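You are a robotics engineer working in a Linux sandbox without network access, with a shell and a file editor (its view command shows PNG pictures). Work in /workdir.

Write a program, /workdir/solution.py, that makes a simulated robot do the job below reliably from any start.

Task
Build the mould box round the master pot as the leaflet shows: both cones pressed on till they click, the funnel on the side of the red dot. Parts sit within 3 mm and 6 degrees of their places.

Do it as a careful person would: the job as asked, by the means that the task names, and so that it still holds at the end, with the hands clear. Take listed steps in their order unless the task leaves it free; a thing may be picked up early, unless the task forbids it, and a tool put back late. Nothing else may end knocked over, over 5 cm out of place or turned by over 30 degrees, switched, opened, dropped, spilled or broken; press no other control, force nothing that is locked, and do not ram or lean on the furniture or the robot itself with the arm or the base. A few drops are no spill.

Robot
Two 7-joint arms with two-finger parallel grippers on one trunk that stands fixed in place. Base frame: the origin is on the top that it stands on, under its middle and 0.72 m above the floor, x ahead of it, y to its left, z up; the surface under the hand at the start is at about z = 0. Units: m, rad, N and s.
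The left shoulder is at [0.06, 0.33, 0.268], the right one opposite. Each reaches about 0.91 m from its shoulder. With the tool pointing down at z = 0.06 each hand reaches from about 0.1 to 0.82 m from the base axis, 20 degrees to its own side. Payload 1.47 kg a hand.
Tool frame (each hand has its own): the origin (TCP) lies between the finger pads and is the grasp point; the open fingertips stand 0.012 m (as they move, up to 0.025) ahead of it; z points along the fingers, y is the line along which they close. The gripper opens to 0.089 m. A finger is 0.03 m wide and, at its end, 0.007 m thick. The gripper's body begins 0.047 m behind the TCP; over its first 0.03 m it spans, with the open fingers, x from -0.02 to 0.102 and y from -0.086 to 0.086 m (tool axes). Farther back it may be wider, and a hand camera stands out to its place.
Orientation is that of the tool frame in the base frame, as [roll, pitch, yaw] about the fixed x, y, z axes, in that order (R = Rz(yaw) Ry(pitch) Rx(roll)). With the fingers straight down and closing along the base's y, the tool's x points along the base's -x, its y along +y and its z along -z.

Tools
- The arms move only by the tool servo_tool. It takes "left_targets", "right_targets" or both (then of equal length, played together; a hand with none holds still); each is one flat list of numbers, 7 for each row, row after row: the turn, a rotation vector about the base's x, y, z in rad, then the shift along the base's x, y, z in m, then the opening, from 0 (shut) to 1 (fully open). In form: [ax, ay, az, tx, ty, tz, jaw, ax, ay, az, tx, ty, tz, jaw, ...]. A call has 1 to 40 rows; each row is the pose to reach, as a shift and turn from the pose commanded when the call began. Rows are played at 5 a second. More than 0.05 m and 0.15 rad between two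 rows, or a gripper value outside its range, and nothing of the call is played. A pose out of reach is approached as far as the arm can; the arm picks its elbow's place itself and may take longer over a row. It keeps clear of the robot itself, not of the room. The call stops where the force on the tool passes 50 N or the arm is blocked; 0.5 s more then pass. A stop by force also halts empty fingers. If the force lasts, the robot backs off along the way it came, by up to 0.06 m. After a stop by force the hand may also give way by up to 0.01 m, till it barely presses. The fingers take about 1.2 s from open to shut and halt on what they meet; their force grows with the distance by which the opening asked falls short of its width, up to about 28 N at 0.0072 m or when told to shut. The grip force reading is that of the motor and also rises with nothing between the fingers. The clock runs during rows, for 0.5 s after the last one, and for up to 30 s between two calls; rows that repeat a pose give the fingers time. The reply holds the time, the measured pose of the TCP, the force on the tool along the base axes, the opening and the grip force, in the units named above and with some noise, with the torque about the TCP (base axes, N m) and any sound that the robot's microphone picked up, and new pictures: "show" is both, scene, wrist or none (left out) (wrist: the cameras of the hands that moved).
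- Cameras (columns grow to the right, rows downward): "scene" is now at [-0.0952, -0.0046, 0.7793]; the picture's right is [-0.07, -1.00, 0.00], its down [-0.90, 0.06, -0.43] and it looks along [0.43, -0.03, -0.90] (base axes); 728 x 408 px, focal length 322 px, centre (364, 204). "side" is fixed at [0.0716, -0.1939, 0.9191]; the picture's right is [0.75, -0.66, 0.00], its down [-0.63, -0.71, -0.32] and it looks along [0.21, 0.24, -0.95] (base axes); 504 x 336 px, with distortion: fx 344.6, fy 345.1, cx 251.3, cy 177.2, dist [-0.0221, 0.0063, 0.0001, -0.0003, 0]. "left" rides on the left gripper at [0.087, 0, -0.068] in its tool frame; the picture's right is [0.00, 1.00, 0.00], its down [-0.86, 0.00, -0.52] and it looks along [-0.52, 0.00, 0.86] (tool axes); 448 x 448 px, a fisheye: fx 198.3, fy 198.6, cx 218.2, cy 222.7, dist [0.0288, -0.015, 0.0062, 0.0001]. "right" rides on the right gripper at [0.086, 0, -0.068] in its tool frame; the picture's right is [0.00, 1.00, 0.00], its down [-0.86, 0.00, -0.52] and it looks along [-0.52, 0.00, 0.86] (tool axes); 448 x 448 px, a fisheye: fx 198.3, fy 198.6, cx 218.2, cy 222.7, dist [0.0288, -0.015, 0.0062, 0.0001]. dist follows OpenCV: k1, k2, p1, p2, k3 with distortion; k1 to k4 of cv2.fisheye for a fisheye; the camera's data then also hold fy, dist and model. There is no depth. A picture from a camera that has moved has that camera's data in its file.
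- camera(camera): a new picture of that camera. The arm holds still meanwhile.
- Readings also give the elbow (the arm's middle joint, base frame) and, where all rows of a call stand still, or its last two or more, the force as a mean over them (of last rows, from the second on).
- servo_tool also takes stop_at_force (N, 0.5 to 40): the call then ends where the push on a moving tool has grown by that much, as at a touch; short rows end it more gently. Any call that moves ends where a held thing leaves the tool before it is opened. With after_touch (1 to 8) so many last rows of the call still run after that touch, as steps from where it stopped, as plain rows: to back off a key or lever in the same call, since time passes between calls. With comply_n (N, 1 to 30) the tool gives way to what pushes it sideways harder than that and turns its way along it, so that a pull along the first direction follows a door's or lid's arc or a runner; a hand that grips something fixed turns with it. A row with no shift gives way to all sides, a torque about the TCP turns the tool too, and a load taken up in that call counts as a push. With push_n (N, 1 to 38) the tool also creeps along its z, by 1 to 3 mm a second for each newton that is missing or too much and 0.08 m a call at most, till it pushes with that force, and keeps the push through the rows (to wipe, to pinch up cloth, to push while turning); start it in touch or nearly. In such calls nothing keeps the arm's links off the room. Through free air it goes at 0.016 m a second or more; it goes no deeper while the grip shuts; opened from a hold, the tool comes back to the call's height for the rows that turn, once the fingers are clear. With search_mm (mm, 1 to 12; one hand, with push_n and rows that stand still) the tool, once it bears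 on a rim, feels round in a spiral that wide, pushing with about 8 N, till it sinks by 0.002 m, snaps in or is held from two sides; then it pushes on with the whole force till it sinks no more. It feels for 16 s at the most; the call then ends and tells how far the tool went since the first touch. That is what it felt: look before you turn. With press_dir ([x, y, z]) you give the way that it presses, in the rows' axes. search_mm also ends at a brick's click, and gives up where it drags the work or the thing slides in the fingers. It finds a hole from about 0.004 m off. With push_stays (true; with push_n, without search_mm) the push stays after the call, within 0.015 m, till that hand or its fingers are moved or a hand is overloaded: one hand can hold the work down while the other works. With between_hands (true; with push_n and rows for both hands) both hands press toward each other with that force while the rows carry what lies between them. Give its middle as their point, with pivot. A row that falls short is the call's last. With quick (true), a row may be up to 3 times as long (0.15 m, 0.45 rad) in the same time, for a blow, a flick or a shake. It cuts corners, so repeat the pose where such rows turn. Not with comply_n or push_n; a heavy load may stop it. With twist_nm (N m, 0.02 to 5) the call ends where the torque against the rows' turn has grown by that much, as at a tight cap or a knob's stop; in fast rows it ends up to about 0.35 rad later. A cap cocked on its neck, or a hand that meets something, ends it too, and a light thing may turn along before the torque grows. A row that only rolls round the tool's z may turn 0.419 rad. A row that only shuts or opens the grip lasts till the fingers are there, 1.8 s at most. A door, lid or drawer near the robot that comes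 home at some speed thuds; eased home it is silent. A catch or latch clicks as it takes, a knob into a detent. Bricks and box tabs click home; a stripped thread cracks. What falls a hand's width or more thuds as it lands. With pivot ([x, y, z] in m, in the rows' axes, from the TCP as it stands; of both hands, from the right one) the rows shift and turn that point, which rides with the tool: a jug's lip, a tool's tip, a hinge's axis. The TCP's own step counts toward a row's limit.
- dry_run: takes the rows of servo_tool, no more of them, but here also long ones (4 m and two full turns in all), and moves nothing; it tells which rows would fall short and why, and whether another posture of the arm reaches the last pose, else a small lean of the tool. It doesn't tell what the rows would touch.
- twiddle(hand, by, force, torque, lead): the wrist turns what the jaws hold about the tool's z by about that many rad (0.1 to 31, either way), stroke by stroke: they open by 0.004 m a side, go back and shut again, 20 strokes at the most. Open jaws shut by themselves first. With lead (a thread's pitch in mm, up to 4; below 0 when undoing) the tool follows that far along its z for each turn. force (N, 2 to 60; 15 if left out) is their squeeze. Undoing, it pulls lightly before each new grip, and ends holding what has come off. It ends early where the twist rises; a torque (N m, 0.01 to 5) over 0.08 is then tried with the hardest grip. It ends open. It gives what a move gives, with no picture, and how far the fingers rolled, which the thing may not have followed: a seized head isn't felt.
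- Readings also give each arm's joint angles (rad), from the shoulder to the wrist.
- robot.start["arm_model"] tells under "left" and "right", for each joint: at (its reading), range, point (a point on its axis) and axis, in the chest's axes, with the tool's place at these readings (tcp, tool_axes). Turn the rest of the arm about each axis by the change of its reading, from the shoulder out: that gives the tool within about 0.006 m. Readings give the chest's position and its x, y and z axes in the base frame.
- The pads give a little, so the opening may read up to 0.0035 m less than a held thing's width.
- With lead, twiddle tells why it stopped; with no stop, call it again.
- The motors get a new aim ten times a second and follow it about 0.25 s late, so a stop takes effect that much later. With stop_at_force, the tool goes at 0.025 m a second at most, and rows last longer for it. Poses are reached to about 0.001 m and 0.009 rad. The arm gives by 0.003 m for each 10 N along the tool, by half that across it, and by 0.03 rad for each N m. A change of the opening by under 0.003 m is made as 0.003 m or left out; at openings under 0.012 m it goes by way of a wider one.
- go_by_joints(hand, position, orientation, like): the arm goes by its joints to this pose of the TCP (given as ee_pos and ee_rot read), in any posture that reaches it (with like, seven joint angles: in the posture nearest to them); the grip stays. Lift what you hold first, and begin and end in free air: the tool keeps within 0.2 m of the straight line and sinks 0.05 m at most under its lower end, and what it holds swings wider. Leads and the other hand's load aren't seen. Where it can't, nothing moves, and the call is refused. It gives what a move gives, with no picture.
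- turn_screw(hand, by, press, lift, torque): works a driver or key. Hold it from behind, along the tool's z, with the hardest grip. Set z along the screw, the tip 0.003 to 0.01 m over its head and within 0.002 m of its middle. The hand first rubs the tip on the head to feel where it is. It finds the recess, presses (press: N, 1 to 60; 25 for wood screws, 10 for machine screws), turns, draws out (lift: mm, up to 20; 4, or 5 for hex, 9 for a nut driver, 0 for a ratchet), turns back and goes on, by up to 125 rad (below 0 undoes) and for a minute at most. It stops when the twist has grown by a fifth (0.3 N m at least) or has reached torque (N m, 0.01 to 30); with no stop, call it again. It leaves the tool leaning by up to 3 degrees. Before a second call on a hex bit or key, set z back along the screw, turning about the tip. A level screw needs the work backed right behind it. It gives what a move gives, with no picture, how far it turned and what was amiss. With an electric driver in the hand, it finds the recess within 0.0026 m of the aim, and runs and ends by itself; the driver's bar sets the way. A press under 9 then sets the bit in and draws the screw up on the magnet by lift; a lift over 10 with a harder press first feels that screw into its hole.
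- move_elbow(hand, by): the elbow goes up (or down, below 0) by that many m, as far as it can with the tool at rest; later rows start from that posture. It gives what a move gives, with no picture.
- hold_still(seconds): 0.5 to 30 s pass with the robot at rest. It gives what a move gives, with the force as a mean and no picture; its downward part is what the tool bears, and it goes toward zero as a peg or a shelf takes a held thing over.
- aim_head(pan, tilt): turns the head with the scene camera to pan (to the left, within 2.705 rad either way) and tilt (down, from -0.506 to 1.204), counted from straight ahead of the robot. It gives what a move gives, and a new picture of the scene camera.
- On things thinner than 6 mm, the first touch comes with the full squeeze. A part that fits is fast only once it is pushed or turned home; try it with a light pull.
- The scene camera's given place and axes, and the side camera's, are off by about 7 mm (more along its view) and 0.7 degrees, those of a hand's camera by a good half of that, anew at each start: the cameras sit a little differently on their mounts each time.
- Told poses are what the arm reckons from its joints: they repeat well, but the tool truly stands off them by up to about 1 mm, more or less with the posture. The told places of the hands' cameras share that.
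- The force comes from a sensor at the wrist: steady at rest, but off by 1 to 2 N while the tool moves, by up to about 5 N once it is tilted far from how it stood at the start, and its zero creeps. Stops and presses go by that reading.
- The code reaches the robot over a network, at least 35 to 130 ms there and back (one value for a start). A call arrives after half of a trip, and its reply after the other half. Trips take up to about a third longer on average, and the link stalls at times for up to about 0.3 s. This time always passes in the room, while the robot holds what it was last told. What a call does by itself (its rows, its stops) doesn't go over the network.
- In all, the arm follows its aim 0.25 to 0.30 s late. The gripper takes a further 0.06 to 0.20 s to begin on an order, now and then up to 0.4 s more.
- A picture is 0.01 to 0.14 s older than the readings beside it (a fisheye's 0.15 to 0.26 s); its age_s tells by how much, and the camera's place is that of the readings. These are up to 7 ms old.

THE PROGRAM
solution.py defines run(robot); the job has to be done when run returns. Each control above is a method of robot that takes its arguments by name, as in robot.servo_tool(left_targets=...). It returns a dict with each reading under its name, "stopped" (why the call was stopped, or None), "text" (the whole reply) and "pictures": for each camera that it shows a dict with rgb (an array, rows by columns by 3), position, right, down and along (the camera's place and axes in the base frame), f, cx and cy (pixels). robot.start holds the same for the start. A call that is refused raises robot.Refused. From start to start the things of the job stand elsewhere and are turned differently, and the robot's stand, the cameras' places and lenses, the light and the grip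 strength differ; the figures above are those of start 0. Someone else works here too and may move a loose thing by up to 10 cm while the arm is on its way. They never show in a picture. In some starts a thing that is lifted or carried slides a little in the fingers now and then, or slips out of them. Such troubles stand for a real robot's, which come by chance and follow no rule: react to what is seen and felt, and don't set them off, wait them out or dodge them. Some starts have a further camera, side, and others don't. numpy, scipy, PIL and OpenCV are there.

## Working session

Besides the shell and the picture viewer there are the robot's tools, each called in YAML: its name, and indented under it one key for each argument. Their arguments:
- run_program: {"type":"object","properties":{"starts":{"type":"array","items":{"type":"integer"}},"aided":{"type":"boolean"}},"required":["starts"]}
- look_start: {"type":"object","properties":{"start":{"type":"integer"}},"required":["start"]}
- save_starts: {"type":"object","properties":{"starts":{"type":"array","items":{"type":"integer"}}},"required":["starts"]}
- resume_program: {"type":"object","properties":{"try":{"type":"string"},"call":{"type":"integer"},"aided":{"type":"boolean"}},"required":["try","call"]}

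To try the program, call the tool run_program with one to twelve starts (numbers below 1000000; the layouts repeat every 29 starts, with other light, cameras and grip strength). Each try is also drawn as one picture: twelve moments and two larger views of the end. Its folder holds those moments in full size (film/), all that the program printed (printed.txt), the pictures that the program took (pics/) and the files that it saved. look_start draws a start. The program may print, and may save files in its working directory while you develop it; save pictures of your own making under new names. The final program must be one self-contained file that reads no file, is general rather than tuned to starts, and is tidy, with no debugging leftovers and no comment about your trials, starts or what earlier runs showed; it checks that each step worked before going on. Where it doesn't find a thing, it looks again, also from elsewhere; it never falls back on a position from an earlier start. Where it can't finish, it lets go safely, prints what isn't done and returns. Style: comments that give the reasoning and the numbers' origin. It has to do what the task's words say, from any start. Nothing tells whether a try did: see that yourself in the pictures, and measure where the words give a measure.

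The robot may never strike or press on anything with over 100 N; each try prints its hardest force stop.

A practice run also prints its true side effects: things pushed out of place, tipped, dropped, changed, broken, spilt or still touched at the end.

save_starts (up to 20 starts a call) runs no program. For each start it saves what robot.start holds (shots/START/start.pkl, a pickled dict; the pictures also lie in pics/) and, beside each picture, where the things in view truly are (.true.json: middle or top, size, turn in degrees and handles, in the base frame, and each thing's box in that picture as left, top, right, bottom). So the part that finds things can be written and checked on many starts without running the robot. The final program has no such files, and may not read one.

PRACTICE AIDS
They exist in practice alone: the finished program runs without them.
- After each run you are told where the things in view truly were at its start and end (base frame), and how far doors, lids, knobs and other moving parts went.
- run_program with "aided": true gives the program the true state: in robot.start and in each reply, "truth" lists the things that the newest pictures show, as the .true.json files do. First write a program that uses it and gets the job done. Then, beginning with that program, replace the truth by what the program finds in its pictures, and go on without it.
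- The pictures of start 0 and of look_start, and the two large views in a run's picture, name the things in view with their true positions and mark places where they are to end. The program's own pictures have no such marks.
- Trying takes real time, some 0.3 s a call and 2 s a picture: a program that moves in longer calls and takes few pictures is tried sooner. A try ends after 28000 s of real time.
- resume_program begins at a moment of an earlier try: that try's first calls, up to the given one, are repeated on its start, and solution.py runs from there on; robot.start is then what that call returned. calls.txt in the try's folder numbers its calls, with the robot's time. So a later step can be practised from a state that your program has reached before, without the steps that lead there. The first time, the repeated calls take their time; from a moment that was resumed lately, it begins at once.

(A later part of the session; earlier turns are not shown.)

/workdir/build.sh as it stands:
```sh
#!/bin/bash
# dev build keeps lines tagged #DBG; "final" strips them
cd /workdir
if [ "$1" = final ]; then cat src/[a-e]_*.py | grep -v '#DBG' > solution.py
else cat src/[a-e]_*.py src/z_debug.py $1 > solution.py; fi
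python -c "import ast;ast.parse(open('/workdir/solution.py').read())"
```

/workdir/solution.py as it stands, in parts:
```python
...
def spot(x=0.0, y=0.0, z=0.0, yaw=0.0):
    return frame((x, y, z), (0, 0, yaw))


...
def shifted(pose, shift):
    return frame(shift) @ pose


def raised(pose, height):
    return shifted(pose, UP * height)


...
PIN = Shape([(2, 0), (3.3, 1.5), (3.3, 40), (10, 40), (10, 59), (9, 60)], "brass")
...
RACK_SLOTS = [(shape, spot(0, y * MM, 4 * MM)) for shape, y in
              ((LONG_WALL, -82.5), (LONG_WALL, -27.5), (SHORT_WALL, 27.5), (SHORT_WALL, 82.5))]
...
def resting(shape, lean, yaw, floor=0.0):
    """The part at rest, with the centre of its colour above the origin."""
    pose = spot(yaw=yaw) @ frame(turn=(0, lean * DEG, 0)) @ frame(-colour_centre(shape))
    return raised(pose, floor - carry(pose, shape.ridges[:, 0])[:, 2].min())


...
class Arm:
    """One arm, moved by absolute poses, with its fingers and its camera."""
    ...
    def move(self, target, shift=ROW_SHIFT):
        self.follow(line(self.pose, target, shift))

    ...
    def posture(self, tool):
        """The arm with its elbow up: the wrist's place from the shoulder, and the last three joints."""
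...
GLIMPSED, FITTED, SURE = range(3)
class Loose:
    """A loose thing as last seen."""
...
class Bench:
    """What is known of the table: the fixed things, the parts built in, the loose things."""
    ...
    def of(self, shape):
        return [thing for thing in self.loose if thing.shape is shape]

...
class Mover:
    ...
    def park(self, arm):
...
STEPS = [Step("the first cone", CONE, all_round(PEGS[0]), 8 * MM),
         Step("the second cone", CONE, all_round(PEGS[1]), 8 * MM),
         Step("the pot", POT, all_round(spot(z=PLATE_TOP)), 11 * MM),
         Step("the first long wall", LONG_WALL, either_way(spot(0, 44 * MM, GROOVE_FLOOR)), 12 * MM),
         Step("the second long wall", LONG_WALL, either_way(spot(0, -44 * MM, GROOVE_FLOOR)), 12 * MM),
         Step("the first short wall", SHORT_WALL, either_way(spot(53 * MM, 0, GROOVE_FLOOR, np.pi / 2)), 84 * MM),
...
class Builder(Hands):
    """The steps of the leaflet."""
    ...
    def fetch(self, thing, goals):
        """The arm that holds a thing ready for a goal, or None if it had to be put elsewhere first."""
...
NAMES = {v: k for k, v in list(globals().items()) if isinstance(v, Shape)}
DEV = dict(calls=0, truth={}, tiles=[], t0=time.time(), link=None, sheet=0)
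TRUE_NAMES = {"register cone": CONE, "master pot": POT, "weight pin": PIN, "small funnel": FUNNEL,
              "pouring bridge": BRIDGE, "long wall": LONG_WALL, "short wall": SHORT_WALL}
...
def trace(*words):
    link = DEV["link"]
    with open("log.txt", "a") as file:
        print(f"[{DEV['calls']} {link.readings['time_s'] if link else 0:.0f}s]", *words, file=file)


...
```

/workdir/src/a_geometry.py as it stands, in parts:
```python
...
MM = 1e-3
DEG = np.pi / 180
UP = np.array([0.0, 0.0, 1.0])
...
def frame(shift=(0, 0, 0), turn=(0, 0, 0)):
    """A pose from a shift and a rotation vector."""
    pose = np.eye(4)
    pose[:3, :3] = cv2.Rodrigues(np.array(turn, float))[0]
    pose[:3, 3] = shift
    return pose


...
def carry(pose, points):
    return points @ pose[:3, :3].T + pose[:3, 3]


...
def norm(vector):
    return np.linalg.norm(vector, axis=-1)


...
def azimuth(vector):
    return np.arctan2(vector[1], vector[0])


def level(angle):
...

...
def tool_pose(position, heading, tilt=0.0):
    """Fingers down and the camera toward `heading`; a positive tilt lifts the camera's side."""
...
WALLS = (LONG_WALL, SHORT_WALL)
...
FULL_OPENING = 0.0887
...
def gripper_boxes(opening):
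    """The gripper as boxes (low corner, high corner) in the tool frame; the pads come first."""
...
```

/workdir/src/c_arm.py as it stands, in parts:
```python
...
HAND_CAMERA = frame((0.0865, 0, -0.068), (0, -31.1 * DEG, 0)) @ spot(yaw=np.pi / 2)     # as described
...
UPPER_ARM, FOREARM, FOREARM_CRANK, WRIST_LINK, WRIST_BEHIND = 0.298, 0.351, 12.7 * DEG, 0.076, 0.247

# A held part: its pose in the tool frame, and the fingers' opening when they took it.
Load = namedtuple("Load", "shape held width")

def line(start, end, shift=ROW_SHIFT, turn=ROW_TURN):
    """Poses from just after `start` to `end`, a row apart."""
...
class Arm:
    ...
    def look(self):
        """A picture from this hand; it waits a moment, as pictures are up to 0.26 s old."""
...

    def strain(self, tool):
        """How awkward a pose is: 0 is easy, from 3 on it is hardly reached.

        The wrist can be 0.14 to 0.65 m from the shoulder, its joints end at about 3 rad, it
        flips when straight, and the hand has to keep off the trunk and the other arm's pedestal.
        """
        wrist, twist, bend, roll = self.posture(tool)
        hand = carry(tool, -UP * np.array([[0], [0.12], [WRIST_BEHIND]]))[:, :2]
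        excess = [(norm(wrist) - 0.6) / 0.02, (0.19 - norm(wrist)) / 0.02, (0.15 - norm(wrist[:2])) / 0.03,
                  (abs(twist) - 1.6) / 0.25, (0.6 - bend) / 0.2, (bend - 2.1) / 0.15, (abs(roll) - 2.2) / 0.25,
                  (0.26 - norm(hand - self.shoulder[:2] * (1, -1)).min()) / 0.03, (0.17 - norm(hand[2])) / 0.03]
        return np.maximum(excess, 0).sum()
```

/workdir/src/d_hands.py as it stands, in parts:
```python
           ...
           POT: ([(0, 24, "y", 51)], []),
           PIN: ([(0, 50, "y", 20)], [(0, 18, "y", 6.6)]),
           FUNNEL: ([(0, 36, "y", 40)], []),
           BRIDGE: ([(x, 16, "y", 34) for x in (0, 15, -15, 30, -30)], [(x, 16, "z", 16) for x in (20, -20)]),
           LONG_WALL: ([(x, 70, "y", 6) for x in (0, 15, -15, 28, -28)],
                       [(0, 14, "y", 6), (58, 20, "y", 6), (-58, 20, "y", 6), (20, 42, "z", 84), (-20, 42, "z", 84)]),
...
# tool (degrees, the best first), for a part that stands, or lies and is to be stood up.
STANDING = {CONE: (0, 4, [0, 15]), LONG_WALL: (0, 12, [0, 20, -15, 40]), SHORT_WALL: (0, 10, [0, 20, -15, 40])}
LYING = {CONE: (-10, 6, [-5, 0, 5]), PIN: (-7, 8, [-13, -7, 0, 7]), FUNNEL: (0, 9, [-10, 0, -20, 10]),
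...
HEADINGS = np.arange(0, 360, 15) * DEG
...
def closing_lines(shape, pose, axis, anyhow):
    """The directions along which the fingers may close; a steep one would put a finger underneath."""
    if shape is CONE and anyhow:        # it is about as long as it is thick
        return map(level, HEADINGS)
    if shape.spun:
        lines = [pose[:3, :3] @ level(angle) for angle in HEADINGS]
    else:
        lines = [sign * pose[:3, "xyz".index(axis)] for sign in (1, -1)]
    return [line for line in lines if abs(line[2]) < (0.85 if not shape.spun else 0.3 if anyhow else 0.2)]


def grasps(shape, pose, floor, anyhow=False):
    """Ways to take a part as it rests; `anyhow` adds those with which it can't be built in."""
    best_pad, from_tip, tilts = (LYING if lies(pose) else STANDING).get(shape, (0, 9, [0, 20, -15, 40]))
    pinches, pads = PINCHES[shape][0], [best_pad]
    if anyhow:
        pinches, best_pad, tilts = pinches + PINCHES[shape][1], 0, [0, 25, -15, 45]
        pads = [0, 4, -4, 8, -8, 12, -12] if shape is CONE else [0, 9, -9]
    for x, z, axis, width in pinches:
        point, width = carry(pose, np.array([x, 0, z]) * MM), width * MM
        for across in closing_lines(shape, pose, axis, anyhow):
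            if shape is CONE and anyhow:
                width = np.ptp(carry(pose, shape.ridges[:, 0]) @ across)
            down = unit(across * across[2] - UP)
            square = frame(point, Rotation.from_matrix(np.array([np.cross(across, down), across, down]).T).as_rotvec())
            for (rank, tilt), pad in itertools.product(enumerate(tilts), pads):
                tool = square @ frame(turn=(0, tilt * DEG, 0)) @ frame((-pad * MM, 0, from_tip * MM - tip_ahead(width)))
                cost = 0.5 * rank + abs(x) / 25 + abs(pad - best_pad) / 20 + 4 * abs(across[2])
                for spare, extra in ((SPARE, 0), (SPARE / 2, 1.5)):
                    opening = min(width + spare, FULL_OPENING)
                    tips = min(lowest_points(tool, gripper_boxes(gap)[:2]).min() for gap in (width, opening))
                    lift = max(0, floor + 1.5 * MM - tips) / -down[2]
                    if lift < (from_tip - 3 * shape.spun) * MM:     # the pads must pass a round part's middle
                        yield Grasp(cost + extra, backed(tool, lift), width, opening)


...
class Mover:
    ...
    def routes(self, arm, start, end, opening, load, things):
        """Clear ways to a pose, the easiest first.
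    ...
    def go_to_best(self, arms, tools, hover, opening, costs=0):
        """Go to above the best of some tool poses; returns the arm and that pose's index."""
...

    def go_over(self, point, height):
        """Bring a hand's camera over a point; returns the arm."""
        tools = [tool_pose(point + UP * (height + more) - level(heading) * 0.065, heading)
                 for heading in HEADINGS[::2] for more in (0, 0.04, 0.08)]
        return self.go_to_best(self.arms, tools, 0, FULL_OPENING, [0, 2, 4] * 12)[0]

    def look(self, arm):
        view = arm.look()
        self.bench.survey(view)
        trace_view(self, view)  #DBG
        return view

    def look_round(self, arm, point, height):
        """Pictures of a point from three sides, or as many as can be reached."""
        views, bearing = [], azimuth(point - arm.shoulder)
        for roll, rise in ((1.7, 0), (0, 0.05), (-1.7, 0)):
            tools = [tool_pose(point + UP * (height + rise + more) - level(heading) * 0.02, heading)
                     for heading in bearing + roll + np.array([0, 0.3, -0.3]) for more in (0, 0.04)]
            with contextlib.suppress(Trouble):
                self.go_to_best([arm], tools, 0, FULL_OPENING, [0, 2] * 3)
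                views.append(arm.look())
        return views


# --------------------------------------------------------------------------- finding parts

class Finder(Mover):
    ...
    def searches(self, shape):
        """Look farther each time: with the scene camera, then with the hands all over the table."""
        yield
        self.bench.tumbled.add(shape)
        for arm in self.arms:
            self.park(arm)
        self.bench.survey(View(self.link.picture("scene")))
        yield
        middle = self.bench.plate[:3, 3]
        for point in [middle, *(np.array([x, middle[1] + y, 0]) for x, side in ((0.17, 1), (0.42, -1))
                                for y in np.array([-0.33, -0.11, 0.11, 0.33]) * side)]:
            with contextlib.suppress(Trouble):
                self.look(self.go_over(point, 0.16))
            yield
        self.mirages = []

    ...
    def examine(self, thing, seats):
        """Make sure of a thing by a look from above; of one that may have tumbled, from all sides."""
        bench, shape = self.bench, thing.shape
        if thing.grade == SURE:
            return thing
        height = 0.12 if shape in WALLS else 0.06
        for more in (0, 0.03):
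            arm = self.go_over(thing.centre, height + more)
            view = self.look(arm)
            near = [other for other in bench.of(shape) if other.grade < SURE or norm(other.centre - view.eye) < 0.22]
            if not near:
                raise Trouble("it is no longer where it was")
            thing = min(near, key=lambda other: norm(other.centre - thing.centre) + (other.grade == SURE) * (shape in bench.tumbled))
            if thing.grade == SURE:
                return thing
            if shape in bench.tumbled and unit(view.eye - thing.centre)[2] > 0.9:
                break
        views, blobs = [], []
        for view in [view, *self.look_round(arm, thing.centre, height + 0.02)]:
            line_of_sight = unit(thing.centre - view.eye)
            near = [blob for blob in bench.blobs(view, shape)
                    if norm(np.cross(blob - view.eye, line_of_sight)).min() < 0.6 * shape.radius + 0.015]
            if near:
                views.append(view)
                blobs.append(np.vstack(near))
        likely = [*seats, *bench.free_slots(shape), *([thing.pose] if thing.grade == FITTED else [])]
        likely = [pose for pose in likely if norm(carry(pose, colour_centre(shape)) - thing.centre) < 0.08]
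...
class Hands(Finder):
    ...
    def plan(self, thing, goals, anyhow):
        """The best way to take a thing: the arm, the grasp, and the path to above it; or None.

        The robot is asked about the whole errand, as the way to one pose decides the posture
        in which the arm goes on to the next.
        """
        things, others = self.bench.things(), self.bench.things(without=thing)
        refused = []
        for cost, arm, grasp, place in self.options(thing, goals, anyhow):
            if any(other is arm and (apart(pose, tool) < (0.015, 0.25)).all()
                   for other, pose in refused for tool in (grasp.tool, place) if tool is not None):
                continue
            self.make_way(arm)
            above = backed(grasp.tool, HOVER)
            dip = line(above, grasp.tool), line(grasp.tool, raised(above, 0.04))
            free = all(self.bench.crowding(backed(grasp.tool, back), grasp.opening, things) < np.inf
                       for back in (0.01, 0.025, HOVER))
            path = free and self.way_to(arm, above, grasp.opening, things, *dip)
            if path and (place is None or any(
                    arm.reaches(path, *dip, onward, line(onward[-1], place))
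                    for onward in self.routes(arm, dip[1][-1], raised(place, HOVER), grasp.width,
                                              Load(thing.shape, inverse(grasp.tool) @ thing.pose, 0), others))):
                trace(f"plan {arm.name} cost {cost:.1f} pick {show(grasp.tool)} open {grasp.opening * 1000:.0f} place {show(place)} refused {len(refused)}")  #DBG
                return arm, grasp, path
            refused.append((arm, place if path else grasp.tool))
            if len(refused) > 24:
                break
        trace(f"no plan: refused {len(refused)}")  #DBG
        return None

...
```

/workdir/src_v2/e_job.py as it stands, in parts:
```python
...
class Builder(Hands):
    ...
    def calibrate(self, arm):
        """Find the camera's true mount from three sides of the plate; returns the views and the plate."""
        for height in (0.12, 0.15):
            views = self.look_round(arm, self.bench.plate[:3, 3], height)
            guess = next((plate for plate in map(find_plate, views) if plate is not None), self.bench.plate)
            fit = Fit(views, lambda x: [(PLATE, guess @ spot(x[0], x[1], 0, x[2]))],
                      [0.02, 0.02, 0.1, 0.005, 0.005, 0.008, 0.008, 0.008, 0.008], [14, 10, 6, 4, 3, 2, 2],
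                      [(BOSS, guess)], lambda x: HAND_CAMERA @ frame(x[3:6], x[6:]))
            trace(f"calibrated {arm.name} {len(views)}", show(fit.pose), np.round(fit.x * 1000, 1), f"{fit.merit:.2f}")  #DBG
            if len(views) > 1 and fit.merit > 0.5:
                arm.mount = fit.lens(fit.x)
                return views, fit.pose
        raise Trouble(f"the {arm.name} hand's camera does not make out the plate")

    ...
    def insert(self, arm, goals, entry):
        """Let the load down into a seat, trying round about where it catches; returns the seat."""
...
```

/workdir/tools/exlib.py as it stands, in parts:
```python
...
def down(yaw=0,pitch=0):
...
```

```bash
cd /workdir && python - <<'E'
import sys; sys.argv=['x','/workdir/runs/022_start0/reach.pkl']; sys.path.insert(0,'/workdir/tools')
import io,contextlib
with contextlib.redirect_stdout(io.StringIO()):
    from reach2 import *
R=[r for r in rows if r['res'] and r['own'][2]>0.2]
ok=np.array([r['ok'] for r in R])
c=np.array([0.06,-0.33,0])
def feats(op):
    B=gripper_boxes(op); P=B[:,0]+G*(B[:,1]-B[:,0])
    return np.array([norm((carry(r['tool'],P)-c)[...,:2]).min(0) for r in R])
for op in (0.0,0.04,0.0887):
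    F=feats(op); names='pad finger hinge knuckle'.split()
    F=np.c_[np.minimum(F[:,0:8:2],F[:,1:8:2]),F[:,8:]]
    th=np.array([np.sort(F[ok,k])[1] for k in range(F.shape[1])])
    pred=(F>=th).all(1)
    print(op,np.round(th*1000),'acc',(pred==ok).mean(),'false ok',(pred&~ok).sum(),'of',(~ok).sum(), 'per box', [(F[~ok,k]<th[k]).sum() for k in range(F.shape[1])])
# key points
from scipy.optimize import minimize
def model(p,T):
    pts=np.array([[0,0,0.0],[0,p[0],p[1]],[0,-p[0],p[1]],[p[2],0,p[3]]])
    d=norm((pts@T[:,:3,:3].transpose(0,2,1)+T[:,None,:3,3]-c)[...,:2])
    return (d-np.array([p[4],p[5],p[5],p[6]])).min(1)
T=np.array([r['tool'] for r in R]); y=ok*2-1
f=lambda p: np.log1p(np.exp(-y*model(p,T)/0.002)).mean()
res=minimize(f,[0.06,-0.05,0.09,-0.07,0.1,0.08,0.08],method='Nelder-Mead',options=dict(maxiter=6000))
print(np.round(res.x*1000),res.fun,((model(res.x,T)>0)==ok).mean())
E
```

```text
0.0 [ 74.  88.  98.  97.  88.  94.  88.  57. 114.] acc 0.9127789046653144 false ok 37 of 112 per box [np.int64(0), np.int64(16), np.int64(46), np.int64(51), np.int64(45), np.int64(31), np.int64(4), np.int64(11), np.int64(9)]
0.04 [ 72.  85.  89.  79.  88.  94.  88.  57. 114.] acc 0.922920892494929 false ok 32 of 112 per box [np.int64(20), np.int64(47), np.int64(54), np.int64(38), np.int64(45), np.int64(31), np.int64(4), np.int64(11), np.int64(9)]
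0.0887 [ 72.  79.  74.  72.  88.  94.  88.  57. 114.] acc 0.9330628803245437 false ok 26 of 112 per box [np.int64(51), np.int64(54), np.int64(41), np.int64(30), np.int64(45), np.int64(31), np.int64(4), np.int64(11), np.int64(9)]
[ 39. -14.  55. -76. 105. 107. 117.] 0.18642284835403836 0.9330628803245437
```

```bash
cd /workdir && python - <<'E'
import sys,pickle; sys.path.insert(0,'/workdir')
from solution import *
from scipy.optimize import minimize
arm=Arm(None,'right')
def load(f,z=None): return [(t,any('every row' in r[1] for r in res),res) for zone,t,res in pickle.load(open(f,'rb')) if res and (z is None or zone==z)]
D=load('runs/021_start4/reach.pkl')+load('runs/022_start4/reach.pkl')
D=[d for d in D if norm(arm.posture(d[0])[0])<0.6]
T=np.array([d[0] for d in D]); ok=np.array([d[1] for d in D]); y=ok*2-1
W=np.array([arm.posture(t)[0] for t in T]); c=np.array([0.06,0.33,0])
pts=np.array([[0,0.04,-0.015],[0,-0.04,-0.015],[0.055,0,-0.075],[0,0,-0.247]])
d=norm((pts@T[:,:3,:3].transpose(0,2,1)+T[:,None,:3,3]-c)[...,:2])
dw=norm((W+arm.shoulder-c)[:,:2]); df=norm((W*0.8+arm.shoulder-c)[:,:2])
F=np.c_[d[:,:3].min(1),d[:,3],dw,df]
f=lambda p: np.log1p(np.exp(-y*(F-p).min(1)/0.004)).mean()
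res=minimize(f,[0.11,0.13,0.18,0.18],method='Nelder-Mead'); print(np.round(res.x*1000),res.fun,(((F-res.x).min(1)>0)==ok).mean())
D=load('runs/020_start4/reach.pkl',1)
D=[d for d in D if d[1]]
T=np.array([d[0] for d in D]); d=norm((pts@T[:,:3,:3].transpose(0,2,1)+T[:,None,:3,3])[...,:2])
print('trunk ok min', np.sort(d[:,:3].min(1))[:8].round(3), np.sort(d[:,3])[:5].round(3))
E
```

```text
[115. 126. 209. 163.] 0.4389730988587203 0.8413978494623656
trunk ok min [0.083 0.092 0.095 0.096 0.098 0.099 0.099 0.099] [0.111 0.114 0.124 0.126 0.126]
```

```bash
cd /workdir && python - <<'E'
p='src/c_arm.py'; s=open(p).read()
old=s[s.index("    def strain(self, tool):"):]
new='''    def strain(self, tool):
        """How awkward a pose is: 0 is easy, from 3 on it is hardly reached.

        The wrist can be 0.63 m from the shoulder at most, its joints end at about 3 rad, and it
        flips when straight.  The robot keeps a wrist 0.2 m from the axes of both pedestals, a
        gripper 0.11 m, and both of them 0.1 m from the trunk's.
        """
        wrist, twist, bend, roll = self.posture(tool)
        own, other = self.shoulder[:2], self.shoulder[:2] * (1, -1)
        hand, joint = carry(tool, GRIPPER_CORNERS)[:, :2], carry(tool, -UP * WRIST_BEHIND)[:2]
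        excess = [(norm(wrist) - 0.59) / 0.015, (abs(twist) - 1.6) / 0.3, (abs(roll) - 2.2) / 0.4,
                  (0.45 - bend) / 0.15, (bend - 2.1) / 0.15,
                  (0.25 - norm(joint - own)) / 0.016, (0.26 - norm(own + wrist[:2] - other)) / 0.02,
                  (0.135 - min(norm(hand - own).min(), norm(hand - other).min())) / 0.008,
                  (0.115 - norm(hand).min()) / 0.01, (0.15 - norm(joint)) / 0.015]
        return np.maximum(excess, 0).sum()
'''
s=s.replace(old,new)
s=s.replace('''
# A held part: its pose''','''GRIPPER_CORNERS = np.array([(0, 40, -15), (0, -40, -15), (55, 0, -75)]) * MM     # fingers and camera

# A held part: its pose''')
open(p,'w').write(s)

p='src/d_hands.py'; s=open(p).read()
s=s.replace('''PIN: ([(0, 50, "y", 20)], [(0, 18, "y", 6.6)]),''','''PIN: ([(0, 50, "y", 20)], [(0, 18, "y", 6.6), (0, 30, "z", 60)]),''')
s=s.replace('''BRIDGE: ([(x, 16, "y", 34) for x in (0, 15, -15, 30, -30)], [(x, 16, "z", 16) for x in (20, -20)]),''',
 '''BRIDGE: ([(x, 16, "y", 34) for x in (0, 15, -15, 30, -30)],
                    [(45, 16, "y", 34), (-45, 16, "y", 34), (20, 16, "z", 16), (-20, 16, "z", 16)]),''')
s=s.replace('''    if shape.spun:
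        lines = [pose''','''    if shape.spun and axis == "y":
        lines = [pose''')
s=s.replace("[0, 25, -15, 45]","[0, 25, -15, 45, -25, 60]")
s=s.replace("(0, 9, [0, 20, -15, 40]))","(0, 9, [0, 20, -15, 40, -25, 55]))")
old=s[s.index("    def go_over(self, point, height):"):s.index("    def look(self, arm):")]
new='''    def go_to_see(self, arms, point, height, ahead, headings):
        """Bring a camera to a height over a point and so far ahead of it; returns the arm.

        Where that is cramped, it may be higher, farther back, or tilted to look straight down.
        """
        tools, costs = [], []
        for heading, more, back, tilt in itertools.product(headings, (0, 0.04, 0.08), (0, 0.05), (0, 30)):
            tool = tool_pose(point + UP * (height + more) + level(heading) * (ahead - back), heading, tilt * DEG)
            tools.append(tool @ frame(-HAND_CAMERA[:3, 3]))
            costs.append(more * 50 + back * 40 + tilt / 20)
        return self.go_to_best(arms, tools, 0, FULL_OPENING, costs)[0]

    def go_over(self, point, height):
        return self.go_to_see(self.arms, point, height, 0.02, HEADINGS[::2])

'''
s=s.replace(old,new)
old=s[s.index("    def look_round(self, arm, point, height):"):s.index("# --------------------------------------------------------------------------- finding parts")]
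new='''    def look_round(self, arms, point, height):
        """Pictures of a point from three sides, or as many as can be reached."""
        views, bearing = [], azimuth(point - arms[0].shoulder)
        for roll, rise in ((1.7, 0), (0, 0.05), (-1.7, 0)):
            with contextlib.suppress(Trouble):
                headings = bearing + roll + np.array([0, 0.3, -0.3])
                views.append(self.go_to_see(arms, point, height + rise, 0.066, headings).look())
        return views


'''
s=s.replace(old,new)
s=s.replace("self.look(self.go_over(point, 0.16))","self.look(self.go_over(point, 0.23))")
s=s.replace("height = 0.12 if shape in WALLS else 0.06","height = 0.19 if shape in WALLS else 0.13")
s=s.replace("self.look_round(arm, thing.centre, height + 0.02)","self.look_round([arm, self.other(arm)], thing.centre, height + 0.02)")
s=s.replace("if len(refused) > 24:","if len(refused) > 60:")
open(p,'w').write(s)
p='src/e_job.py'; s=open(p).read()
s=s.replace('''        for height in (0.12, 0.15):
            views = self.look_round(arm, self''','''        for height in (0.19, 0.22):
            views = self.look_round([arm], self''')
open(p,'w').write(s)
E
grep -n "map " runs/018_start2/log.txt | head -3 | cut -c1-420; grep -n "map " runs/018_start4/log.txt | head -1 | cut -c1-420;  python - <<'E'
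import pickle
L=pickle.load(open('/workdir/tools/layouts.pkl','rb'))
for s in (2,4,7): print([(t['name'][-6:],t['centre'][:2],t['yaw'],t.get('tilt')) for t in L[s] if t['name'].split()[-1] in ('cone','bridge','funnel','leaflet') or t['name']=='weight pin'])
E
grep -h "map .*BRIDGE.*g2" runs/018_start[24]/log.txt | cut -c1-200 | head -3; grep -h "map .*CONE.*g2" runs/018_start4/log.txt | cut -c1-200 | head -3
```

```text
5:[37 68s] map HOLDER[ 264 -220] l0 y-0 g1 | CONE[217 -75] l95 y-37 g1 e[ 0 -1  0] | PIN[ 397 -111] l90 y3 g1 e[1 0 0] | POT[ 434 -195] l0 y112 g0 | FUNNEL[182  16] l0 y19 g1 e[-1 -1  0] | BRIDGE[ 141 -197] l0 y-127 g1 e[-1 -2  0] | CONE[148 123] l95 y-178 g0 ; all: BCCFHPP
9:[41 74s] map FUNNEL[183  17] l0 y14 g1 e[0 0 0] | CONE[147 123] l95 y107 g0 | CONE[216 -75] l95 y-37 g2 e[-1 -1  0] ; all: BCCFHPP
17:[63 106s] map BRIDGE[ 141 -196] l0 y-127 g1 e[-1 -1  0] | FUNNEL[182  16] l0 y-2 g1 e[-1 -1  0] | CONE[147 123] l95 y-162 g0 | CONE[292  44] l0 y-10 g2 e[-1 -1 -1] ; all: BCCFHPP
6:[37 69s] map POT[450  -9] l0 y-3 g2 e[0 1 0] | BRIDGE[ 357 -144] l0 y17 g1 e[ 0 -1  0] | CONE[ 493 -195] l95 y133 g0 | CONE[ 453 -135] l95 y134 g0 | FUNNEL[ 82 -63] l0 y-166 g0 | PIN[ 113 -216] l90 y-142 g0 | HOLDER[ 293 -213] l0 y-161 g0 ; all: BCCFHPP
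[('bridge', [0.142, -0.195], -127.0, 0), ('ht pin', [0.396, -0.111], 91.0, 91), ('funnel', [0.183, 0.017], -52.0, 0), ('r cone', [0.217, -0.074], -37.0, 95), ('r cone', [0.147, 0.123], -149.0, 95), ('eaflet', [0.574, 0.092], -87.0, 0)]
[('bridge', [0.357, -0.143], 16.0, 0), ('ht pin', [0.115, -0.237], -119.0, 91), ('funnel', [0.087, -0.061], 163.0, 0), ('r cone', [0.453, -0.134], -30.0, 95), ('r cone', [0.493, -0.194], 11.0, 95), ('eaflet', [0.604, 0.153], -91.0, 0)]
[('bridge', [0.355, -0.123], 147.0, 0), ('ht pin', [0.439, 0.21], 18.0, 91), ('funnel', [0.35, -0.019], 161.0, 65), ('r cone', [0.405, 0.104], -85.0, 95), ('r cone', [0.411, 0.053], -161.0, 95), ('eaflet', [0.581, 0.091], -89.0, 0)]
[63 106s] map BRIDGE[ 141 -196] l0 y-127 g1 e[-1 -1  0] | FUNNEL[182  16] l0 y-2 g1 e[-1 -1  0] | CONE[147 123] l95 y-162 g0 | CONE[292  44] l0 y-10 g2 e[-1 -1 -1] ; all: BCCFHPP
[102 162s] map BRIDGE[ 142 -196] l0 y-127 g1 e[ 0 -1  0] | HOLDER[ 262 -221] l0 y-180 g1 | FUNNEL[184  16] l0 y7 g1 e[ 1 -1  0] | CONE[148 122] l95 y-148 g2 e[ 1 -1  0] ; all: BCFHPP
[324 435s] map PIN[ 396 -111] l90 y-0 g2 e[0 0 0] | HOLDER[ 262 -220] l0 y180 g1 | BRIDGE[ 142 -195] l0 y-127 g2 e[0 0 0] | FUNNEL[184  19] l0 y-1 g1 e[1 2 0] ; all: BFHP
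[41 74s] map BRIDGE[ 356 -144] l0 y-164 g1 e[-1 -1  0] | FUNNEL[ 81 -61] l0 y166 g0 | CONE[ 493 -194] l95 y11 g1 e[0 0 0] | CONE[ 453 -135] l95 y-30 g2 e[ 0 -1  0] | HOLDER[ 328 -220] l0 y-178 g0 ; al
[62 104s] map CONE[ 492 -194] l95 y12 g2 e[-1  0  0] | PIN[ 112 -225] l90 y-174 g0 | HOLDER[ 312 -221] l0 y-0 g1 | FUNNEL[ 85 -62] l0 y-170 g0 | CONE[340  44] l0 y-18 g2 e[ 0  0 -1] ; all: BCCFHPP
[119 188s] map PIN[ 112 -224] l90 y-175 g0 | FUNNEL[ 85 -62] l0 y-172 g0 | CONE[341  43] l0 y-4 g2 e[ 0  1 -1] ; all: BCFHPP
```

```bash
cd /workdir && cat > exp/plan.py <<'E'
def set_layout(b, things):
    bench = b.bench = Bench()
    walls = [t["centre"] for t in things if t["name"].endswith(" wall")]
    x, y = np.mean([w[0] for w in walls]), walls[0][1]
    bench.rack, bench.plate = spot(x, y, 0, -np.pi / 2), spot(x - 0.0025, y - 0.215, 0, -np.pi / 2)
    bench.loose = [Loose(shape, bench.rack @ slot, SURE) for shape, slot in RACK_SLOTS]
    for t in things:
        shape = TRUE_NAMES.get(t["name"])
        if t["name"] == "mould box leaflet":
            yaw = (t["yaw"] + 90) * DEG
            bench.leaflet = spot(*(np.array(t["centre"]) - 0.074 * level(yaw))[:2], 0, yaw)
        if shape and shape not in WALLS:
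            pose = resting(shape, 90 if shape is PIN else t["tilt"], (t["yaw"] - 90 * (shape is PIN)) * DEG)
            pose = shifted(pose, (np.array(t["centre"]) - carry(pose, shape.middle)) * (1, 1, 0))
            bench.loose.append(Loose(shape, pose, SURE))


def plan_layout(b, number, things, steps=range(10)):
    set_layout(b, things)
    bench, out = b.bench, []

    def take(thing, goals, anyhow=False):
        t0, c0 = time.time(), DEV["calls"]
        plan = b.plan(thing, goals, anyhow)
        word = f"{NAMES[thing.shape][:5]}{'~' if anyhow else ''}"
        if plan:
            arm, grasp, path = plan
            s = arm.strain(grasp.tool)
            if s > 1 or anyhow or DEV["calls"] - c0 > 4 or time.time() - t0 > 8:
                out.append(f"{word} {arm.name[0]} s{s:.1f} t{np.arctan2(grasp.tool[2, 0], -grasp.tool[2, 2]) / DEG:.0f} d{DEV['calls'] - c0} {time.time() - t0:.0f}s")
            raise StopIteration
        out.append(f"{word} NONE d{DEV['calls'] - c0}")
    b.take = take
    for k, step in enumerate(STEPS):
        thing = min(bench.of(step.shape), key=lambda t: norm(t.centre - bench.plate[:3, 3]))
        if k in steps:
            trace("=====", number, step.name)
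            try:
                b.fetch(thing, [bench.plate @ s for s in step.seats])
            except StopIteration:
                pass
            except Trouble as e:
                out.append(f"!!{e}")
        bench.loose.remove(thing)
        bench.built[k] = step.shape, step.seats[0]
    print(number, " | ".join(out), flush=True)


@guarded
def run(robot):
    b = Builder(robot)
    odd = abs(robot.start["left_ee_pos"][0] - 0.3737) > 1e-3
    for arm in b.arms:
        arm.move(raised(arm.pose, 0.36 - arm.pose[2, 3]))
        b.park(arm)
    layouts = pickle.load(open("/workdir/tools/layouts.pkl", "rb"))
    for number in LAYOUTS[odd::2]:
        plan_layout(b, number, layouts[number])

LAYOUTS = list(range(29))
E
cat > tools/offplan.py <<'E'
import sys,os; sys.path.insert(0,'/workdir'); os.chdir('/tmp')
from solution import *
class Fake:
    Refused=ValueError
    def __init__(s):
        s.start=dict(time_s=0)
        for n,sg in (('left',1),('right',-1)):
            p=Arm(None,n).park
            s.start.update({n+'_ee_pos':p[:3,3],n+'_ee_rot':Rotation.from_matrix(p[:3,:3]).as_euler('xyz'),n+'_opening':0.0887,n+'_joint angles':[-1.75,0.34,0,1.28,0,1.52,0]})
    def dry_run(s,**k): return dict(text='every row is in reach',stopped=None)
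b=Builder(Fake())
layouts=pickle.load(open('/workdir/tools/layouts.pkl','rb'))
if __name__=='__main__':
  for n in map(int,sys.argv[1:]): plan_layout(b,n,layouts[n])
E
./build.sh exp/plan.py; (python tools/offplan.py $(seq 0 2 28) > /tmp/a.txt 2>&1 &  python tools/offplan.py $(seq 1 2 27) > /tmp/b.txt 2>&1; wait); cat /tmp/a.txt /tmp/b.txt | sort -n
```

```text
0 
1 PIN l s1.5 t-13 d2 1s
2 LONG_ r s2.5 t-0 d2 1s | BRIDG l s1.5 t-0 d2 1s
3 CONE r s2.1 t-5 d2 2s | LONG_ l s1.2 t20 d2 1s
4 PIN NONE d0 | PIN~ l s3.9 t-15 d2 2s
5 CONE NONE d0 | CONE~ l s0.2 t0 d2 5s | CONE NONE d0 | CONE~ r s0.0 t0 d2 2s | FUNNE l s2.5 t40 d2 2s
6 LONG_ l s1.2 t20 d2 1s | PIN NONE d0 | PIN~ l s0.0 t-0 d2 2s
7 LONG_ r s3.9 t20 d2 1s | FUNNE NONE d0 | FUNNE~ l s0.0 t-0 d2 1s
8 LONG_ r s3.9 t20 d2 1s
9 CONE NONE d0 | CONE~ l s0.0 t0 d2 3s | CONE r s2.4 t-5 d2 2s
10 LONG_ l s4.2 t-15 d2 1s | PIN r s2.3 t-7 d2 1s
11 LONG_ l s1.2 t20 d2 1s
12 
13 CONE NONE d0 | CONE~ r s0.0 t0 d2 4s | PIN NONE d0 | PIN~ r s0.0 t0 d2 2s
14 BRIDG l s4.9 t0 d2 1s | PIN r s3.3 t-13 d2 1s
15 CONE NONE d0 | CONE~ r s0.0 t-15 d2 3s | LONG_ r s3.9 t20 d2 1s
16 CONE NONE d0 | CONE~ l s0.6 t0 d2 4s | LONG_ r s2.5 t-0 d2 1s | PIN l s1.5 t-13 d2 1s
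17 LONG_ l s1.3 t-15 d2 0s | PIN l s1.6 t-7 d2 1s
18 CONE NONE d0 | CONE~ r s1.2 t-15 d2 2s | CONE r s9.3 t5 d2 1s | POT r s1.5 t-25 d2 2s | LONG_ r s3.3 t20 d2 0s | SHORT l s2.1 t0 d2 1s
19 CONE l s1.1 t-5 d2 2s | LONG_ r s3.9 t20 d2 1s
20 CONE NONE d0 | CONE~ l s0.6 t-15 d2 3s | LONG_ r s3.3 t20 d2 0s | SHORT l s2.1 t0 d2 1s
21 CONE r s4.8 t-5 d2 1s | BRIDG NONE d0 | BRIDG~ l s10.1 t0 d2 2s | PIN NONE d0 | PIN~ l s0.0 t0 d2 2s
22 CONE r s2.5 t-5 d2 2s
23 CONE r s4.9 t-5 d2 2s | POT r s1.4 t-15 d2 3s | LONG_ r s3.2 t20 d2 1s | LONG_ l s9.3 t40 d2 0s | SHORT l s2.7 t0 d2 1s
24 FUNNE NONE d0 | FUNNE~ r s0.0 t0 d2 1s
25 CONE r s2.4 t-5 d2 2s | PIN l s6.0 t-7 d2 1s
26 CONE NONE d0 | CONE~ r s0.0 t0 d2 3s | PIN l s5.8 t-7 d2 1s
27 LONG_ r s3.9 t20 d2 1s | BRIDG l s2.2 t-15 d2 0s | PIN NONE d0 | PIN~ l s0.0 t-0 d2 2s
28 CONE NONE d0 | CONE~ r s1.3 t-15 d2 2s | LONG_ l s1.2 t20 d2 1s
```

run_program:
  starts: [0,4]
  aided: true

```text
start 0: the program ran to its end; ended at 256 s after 340 calls; force stops 0; side effects: none; picture: runs/023_start0/film.png
truly, at the start (base frame, m): master pot middle [0.454, -0.089, 0.024], turned 87.0 degrees; long wall middle [0.257, 0.215, 0.046], turned -90.0 degrees; short wall middle [0.367, 0.215, 0.046], turned -90.0 degrees; long wall middle [0.312, 0.215, 0.046], turned -90.0 degrees; short wall middle [0.422, 0.215, 0.046], turned -90.0 degrees; pouring bridge middle [0.138, -0.078, 0.012], turned 133.0 degrees; weight pin middle [0.281, -0.202, 0.01], turned 63.0 degrees; small funnel middle [0.253, -0.311, 0.021], turned -108.0 degrees; register cone middle [0.308, -0.133, 0.007], turned 166.0 degrees; register cone middle [0.39, -0.146, 0.007], turned 33.0 degrees; mould box leaflet middle [0.635, -0.001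, 0.128], turned -91.0 degrees
truly, at the end (base frame, m): master pot middle [0.454, -0.089, 0.024], turned 87.0 degrees; long wall middle [0.257, 0.215, 0.046], turned -90.0 degrees; short wall middle [0.367, 0.215, 0.046], turned -90.0 degrees; long wall middle [0.312, 0.215, 0.046], turned -90.0 degrees; short wall middle [0.422, 0.215, 0.046], turned -90.0 degrees; pouring bridge middle [0.138, -0.078, 0.012], turned 133.0 degrees; weight pin middle [0.281, -0.202, 0.01], turned 63.0 degrees; small funnel middle [0.253, -0.311, 0.021], turned -108.0 degrees; register cone middle [0.308, -0.133, 0.007], turned 166.0 degrees; register cone middle [0.39, -0.146, 0.007], turned 33.0 degrees
0 
2 LONG_ l s2.0 t-15 d5 8s | BRIDG l s1.5 t-0 d2 2s
4 PIN NONE d0 | PIN~ l s3.9 t-15 d2 4s
6 POT r s0.2 t0 d2 8s | LONG_ l s1.2 t20 d2 3s | PIN NONE d0 | PIN~ l s0.0 t-0 d2 5s
8 LONG_ l s6.2 t-15 d5 10s
10 LONG_ l s4.2 t-15 d2 1s | PIN r s2.3 t-7 d2 6s
12 
14 BRIDG l s4.9 t0 d2 5s | PIN r s3.3 t-13 d3 6s
16 CONE NONE d0 | CONE~ l s0.6 t0 d2 8s | LONG_ l s2.0 t-15 d5 10s | PIN l s1.5 t-13 d2 4s
18 CONE NONE d0 | CONE~ r s1.2 t-15 d2 4s | CONE NONE d2 | CONE~ r s7.0 t25 d8 22s | POT r s1.5 t-25 d2 4s | LONG_ l s6.4 t-15 d5 10s | SHORT l s2.1 t0 d2 4s
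20 CONE NONE d0 | CONE~ l s0.6 t-15 d2 5s | LONG_ l s6.4 t-15 d5 10s | SHORT l s2.1 t0 d2 4s
22 CONE r s2.5 t-5 d2 4s | POT r s0.2 t-0 d2 8s
24 POT r s0.5 t-15 d2 8s | FUNNE NONE d0 | FUNNE~ r s0.0 t0 d2 3s
26 CONE NONE d0 | CONE~ r s0.0 t0 d2 8s | PIN NONE d6 | PIN~ r s0.1 t-0 d2 6s
28 CONE NONE d0 | CONE~ r s1.3 t-15 d2 5s | LONG_ l s1.2 t20 d2 4s
finished, real 570s

start 4: the program ran to its end; ended at 276 s after 374 calls; force stops 0; side effects: none; picture: runs/023_start4/film.png
truly, at the start (base frame, m): master pot middle [0.45, -0.01, 0.024], turned 166.0 degrees; long wall middle [0.257, 0.265, 0.046], turned -90.0 degrees; short wall middle [0.367, 0.265, 0.046], turned -90.0 degrees; long wall middle [0.312, 0.265, 0.046], turned -90.0 degrees; short wall middle [0.422, 0.265, 0.046], turned -90.0 degrees; pouring bridge middle [0.357, -0.143, 0.012], turned 16.0 degrees; weight pin middle [0.115, -0.237, 0.01], turned -119.0 degrees; small funnel middle [0.087, -0.061, 0.021], turned 163.0 degrees; register cone middle [0.453, -0.134, 0.007], turned -30.0 degrees; register cone middle [0.493, -0.194, 0.007], turned 11.0 degrees; mould box leaflet middle [0.604, 0.153, 0.128], turned -91.0 degrees
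truly, at the end (base frame, m): master pot middle [0.45, -0.01, 0.024], turned 166.0 degrees; long wall middle [0.257, 0.265, 0.046], turned -90.0 degrees; short wall middle [0.367, 0.265, 0.046], turned -90.0 degrees; long wall middle [0.312, 0.265, 0.046], turned -90.0 degrees; short wall middle [0.422, 0.265, 0.046], turned -90.0 degrees; pouring bridge middle [0.357, -0.143, 0.012], turned 16.0 degrees; weight pin middle [0.115, -0.237, 0.01], turned -119.0 degrees; small funnel middle [0.087, -0.061, 0.021], turned 163.0 degrees; register cone middle [0.453, -0.134, 0.007], turned -30.0 degrees; register cone middle [0.493, -0.194, 0.007], turned 11.0 degrees
1 PIN l s1.5 t-13 d2 4s
3 CONE r s2.1 t-5 d2 6s | LONG_ l s1.2 t20 d2 3s
5 CONE NONE d0 | CONE~ l s0.2 t0 d2 7s | CONE NONE d0 | CONE~ r s0.0 t0 d2 5s | FUNNE l s0.8 t55 d5 11s
7 POT r s0.0 t-0 d2 8s | LONG_ l s6.2 t-15 d5 11s | FUNNE NONE d0 | FUNNE~ l s0.0 t-0 d2 3s
9 CONE NONE d0 | CONE~ l s0.0 t0 d2 5s | CONE r s2.4 t-5 d2 3s
11 LONG_ l s1.2 t20 d2 4s
13 CONE NONE d0 | CONE~ r s0.0 t0 d2 6s | PIN NONE d0 | PIN~ r s0.0 t0 d2 3s
15 CONE NONE d0 | CONE~ r s0.0 t-15 d2 10s | LONG_ l s6.2 t-15 d5 10s
17 LONG_ l s1.3 t-15 d2 3s | PIN l s1.6 t-7 d2 2s
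19 CONE r s3.5 t0 d5 11s | LONG_ l s6.2 t-15 d5 10s
21 CONE NONE d6 | CONE~ r s1.1 t-0 d2 7s | BRIDG NONE d0 | BRIDG~ NONE d51 | !!no way to take it was found | PIN NONE d0 | PIN~ l s0.0 t0 d2 6s
23 CONE r s4.9 t-5 d2 7s | POT r s1.4 t-15 d2 8s | LONG_ r s3.2 t20 d2 2s | LONG_ NONE d6 | LONG_~ l s5.5 t60 d1 4s | SHORT l s2.7 t0 d2 2s
25 CONE r s2.4 t-5 d2 6s | PIN NONE d6 | PIN~ r s0.0 t0 d2 4s
27 LONG_ l s6.2 t-15 d5 9s | BRIDG l s2.2 t-15 d2 3s | PIN NONE d0 | PIN~ l s0.0 t-0 d2 4s
finished, real 681s
```

```bash
cd /workdir && f=runs/023_start4/log.txt; awk '/===== 7 the first long/,/===== 7 the second long/' $f | cut -c1-260; awk '/===== 23 the first long/,/===== 23 the first short/' $f | cut -c1-260;  awk '/===== 21 the bridge/,/===== 21 the weight/' $f | sed -E 's/row [0-9]+(, [0-9]+)* \(/(/' | cut -c1-200 | head -30
```

```text
[79 27s] ===== 7 the first long wall
[79 27s]    140 picks
[81 27s] plan left cost 5.7 pick [262 283  86] h90 t20 open 22 place [331 132  86] h-90 t20 refused 0
[81 27s] ===== 7 the second long wall
[306 27s] ===== 23 the first long wall
[306 27s]    140 picks
[308 27s] plan right cost 9.1 pick [212 283  86] h90 t20 open 22 place [281  68  86] h90 t20 refused 0
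[308 27s] ===== 23 the second long wall
[308 27s]    4 picks
[309 27s]    dry: left hand would fall short: row 27, 28, 29, 30, 31, 32, 33, 34, 35, 36 (row 27: the arm would meet the robot's body; short by 0.007 m and 0.0 rad; no 
[310 27s]    dry: left hand would fall short: row 30, 31, 32, 33, 34 (row 30: the arm would meet the robot's body; short by 0.011 m and 0.105 rad; no clear posture reac
[311 27s]    dry: left hand would fall short: row 23, 24, 25, 26, 27 (row 23: the arm would meet the robot's body; short by 0.01 m and 0.0 rad; no clear posture reaches
[312 27s]    dry: right hand would fall short: row 26, 27, 28, 29, 30, 31 (row 26: the arm would meet the other arm; short by 0.016 m and 0.0 rad; no clear posture reac
[313 27s]    dry: right hand would fall short: row 26, 27, 28, 29, 30 (row 26: the arm would meet the other arm; short by 0.011 m and 0.0 rad; no clear posture reaches 
[314 27s]    dry: right hand would fall short: row 25, 26, 27, 28, 29 (row 25: the arm would meet the other arm; short by 0.012 m and 0.035 rad; no clear posture reache
[314 27s] no plan: refused 2
[314 27s]    82 picks
[315 27s] plan left cost 16.5 pick [157 251  43] h90 t60 open 22 place None refused 0
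[315 27s] ===== 23 the first short wall
[245 27s] ===== 21 the bridge
[245 27s]    26 picks
[245 27s] no plan: refused 10
[245 27s]    204 picks
[246 27s]    dry: left hand would fall short: (row 27: the arm would meet the other arm; short by 0.029 m and 0.0 rad; no clear posture r
[247 27s]    dry: left hand would fall short: (row 27: the arm would meet the other arm; short by 0.025 m and 0.052 rad; no clear posture
[248 27s]    dry: left hand would fall short: (row 25: the arm would meet the other arm; short by 0.015 m and 0.017 rad; no clear pos
[249 27s]    dry: left hand would fall short: (row 26: the arm would meet the other arm; short by 0.015 m and 0.0 rad; no clear posture r
[250 27s]    dry: left hand would fall short: (row 25: the arm would meet the other arm; short by 0.036 m and 0.0 rad; no clear posture reach
[251 27s]    dry: left hand would fall short: (row 25: the arm would meet the other arm; short by 0.036 m and 0.07 rad; no clear posture reac
[252 27s]    dry: left hand would fall short: (row 25: the arm would meet the other arm; short by 0.023 m and 0.0 rad; no clear posture reach
[253 27s]    dry: left hand would fall short: (row 25: the arm would meet the other arm; short by 0.025 m and 0.052 rad; no clear posture rea
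[254 27s]    dry: left hand would fall short: (row 26: the arm would meet the other arm; short by 0.071 m and 0.0 rad; no clear posture reach
[255 27s]    dry: right hand would fall short: (row 15: the arm would meet the robot's body; short by 0.057 m and 0.0 rad; another posture of
[256 27s]    dry: right hand would fall short: (row 31: the arm would meet the robot's body; short by 0.068 m and 0.0 rad; another posture of the arm
[257 27s]    dry: right hand would fall short: (row 24: the arm would meet the robot's body; short by 0.068 m and 0.0 rad; another posture of the arm
[258 27s]    dry: right hand would fall short: (row 24: the arm would meet the robot's body; short by 0.013 m and 0.0 rad; no clear posture r
[259 27s]    dry: right hand would fall short: (row 17: the arm would meet the robot's body; short by 0.057 m and 0.0 rad; no clear posture r
[260 27s]    dry: right hand would fall short: (row 24: the arm would meet the robot's body; short by 0.015 m and 0.07 rad; no clear posture 
[261 27s]    dry: right hand would fall short: (row 29: the arm would meet the robot's body; short by 0.006 m and 0.052 rad; no clear posture
[262 27s]    dry: right hand would fall short: (row 14: the arm would meet the robot's body; short by 0.071 m and 0.0 rad; no clear posture r
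[263 27s]    dry: right hand would fall short: (row 23: the arm would meet the robot's body; short by 0.01 m and 0.0 rad; no clear posture re
[264 27s]    dry: right hand would fall short: (row 17: the arm would meet the robot's body; short by 0.058 m and 0.0 rad; no clear posture r
[265 27s]    dry: right hand would fall short: (row 26: the arm would meet the robot's body; short by 0.023 m and 0.0 rad; no clear posture reach
[266 27s]    dry: right hand would fall short: (row 25: the arm would meet the robot's body; short by 0.011 m and 0.052 rad; no clear posture
[267 27s]    dry: right hand would fall short: (row 15: the arm would meet the robot's body; short by 0.057 m and 0.0 rad; no clear posture r
[268 27s]    dry: right hand would fall short: (row 22: the arm would meet the robot's body; short by 0.01 m and 0.0 rad; no clear posture re
[269 27s]    dry: right hand would fall short: (row 30: the arm would meet the robot's body; short by 0.009 m and 0.0 rad; no clear posture reach
[270 27s]    dry: right hand would fall short: (row 16: the arm would meet the robot's body; short by 0.042 m and 0.0 rad; another posture of the
[271 27s]    dry: right hand would fall short: (row 24: the arm would meet the robot's body; short by 0.011 m and 0.0 rad; another posture of the arm
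```

```bash
cd /workdir && python - <<'E'
p='src/d_hands.py'; s=open(p).read()
s=s.replace('''[(45, 16, "y", 34), (-45, 16, "y", 34), (20, 16, "z", 16), (-20, 16, "z", 16)]),''','''[(x, 16, "y", 34) for x in (45, -45, 56, -56)] + [(x, 16, "z", 16) for x in (20, -20)]),''')
s=s.replace('for x in (0, 15, -15, 28, -28)],','for x in (0, 15, -15, 28, -28, 40, -40, 54, -54)],')
s=s.replace("LONG_WALL: (0, 12, [0, 20, -15, 40])","LONG_WALL: (0, 12, [0, 20, -15, 40, -30, 60])")
open(p,'w').write(s)
E
cat > exp/e9.py <<'E'
_run = run
def run(robot):
    b = Builder(robot)
    for arm in b.arms:
        arm.move(raised(arm.pose, 0.36 - arm.pose[2, 3]))
        b.park(arm)
    arm = b.arms[1]
    tool = tool_pose((0.168, -0.285, 0.03), -np.pi / 2, 60 * DEG)
    path = next(b.routes(arm, arm.pose, raised(tool, 0.05), 0.04, None, []))
    for jaw in (0, 0.5, 1):
        arm.jaw = jaw
        rows = path[::-2][::-1] + line(path[-1], tool)
        print(jaw, robot.dry_run(**arm.rows(arm.pose, rows))["text"][:250])
    layouts = pickle.load(open("/workdir/tools/layouts.pkl", "rb"))
    plan_layout(b, 21, layouts[21], [7])
    for n in (23, 18, 7, 10):
        plan_layout(b, n, layouts[n], [3, 4])
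E
./build.sh "exp/plan.py exp/e9.py"
```

```text
(no output)
```

run_program:
  starts: [0]
  aided: true

```text
start 0: the program ran to its end; ended at 50 s after 59 calls; force stops 0; side effects: none; picture: runs/024_start0/film.png
truly, at the start (base frame, m): master pot middle [0.454, -0.089, 0.024], turned 87.0 degrees; long wall middle [0.257, 0.215, 0.046], turned -90.0 degrees; short wall middle [0.367, 0.215, 0.046], turned -90.0 degrees; long wall middle [0.312, 0.215, 0.046], turned -90.0 degrees; short wall middle [0.422, 0.215, 0.046], turned -90.0 degrees; pouring bridge middle [0.138, -0.078, 0.012], turned 133.0 degrees; weight pin middle [0.281, -0.202, 0.01], turned 63.0 degrees; small funnel middle [0.253, -0.311, 0.021], turned -108.0 degrees; register cone middle [0.308, -0.133, 0.007], turned 166.0 degrees; register cone middle [0.39, -0.146, 0.007], turned 33.0 degrees; mould box leaflet middle [0.635, -0.001, 0.128], turned -91.0 degrees
truly, at the end (base frame, m): master pot middle [0.454, -0.089, 0.024], turned 87.0 degrees; long wall middle [0.257, 0.215, 0.046], turned -90.0 degrees; short wall middle [0.367, 0.215, 0.046], turned -90.0 degrees; long wall middle [0.312, 0.215, 0.046], turned -90.0 degrees; short wall middle [0.422, 0.215, 0.046], turned -90.0 degrees; pouring bridge middle [0.138, -0.078, 0.012], turned 133.0 degrees; weight pin middle [0.281, -0.202, 0.01], turned 63.0 degrees; small funnel middle [0.253, -0.311, 0.021], turned -108.0 degrees; register cone middle [0.308, -0.133, 0.007], turned 166.0 degrees; register cone middle [0.39, -0.146, 0.007], turned 33.0 degrees
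0 right hand would fall short: row 14, 15, 16, 17, 18 (row 14: the arm would meet the robot's body; short by 0.073 m and 0.0 rad; no clear posture reaches the last pose from here)
0.5 right hand would fall short: row 14, 15, 16, 17, 18 (row 14: the arm would meet the robot's body; short by 0.073 m and 0.0 rad; no clear posture reaches the last pose from here)
1 right hand would fall short: row 14, 15, 16, 17, 18 (row 14: the arm would meet the robot's body; short by 0.073 m and 0.0 rad; no clear posture reaches the last pose from here)
21 BRIDG NONE d0 | BRIDG~ r s7.1 t25 d15 23s
23 LONG_ l s5.3 t60 d17 21s
18 
7 
10
```

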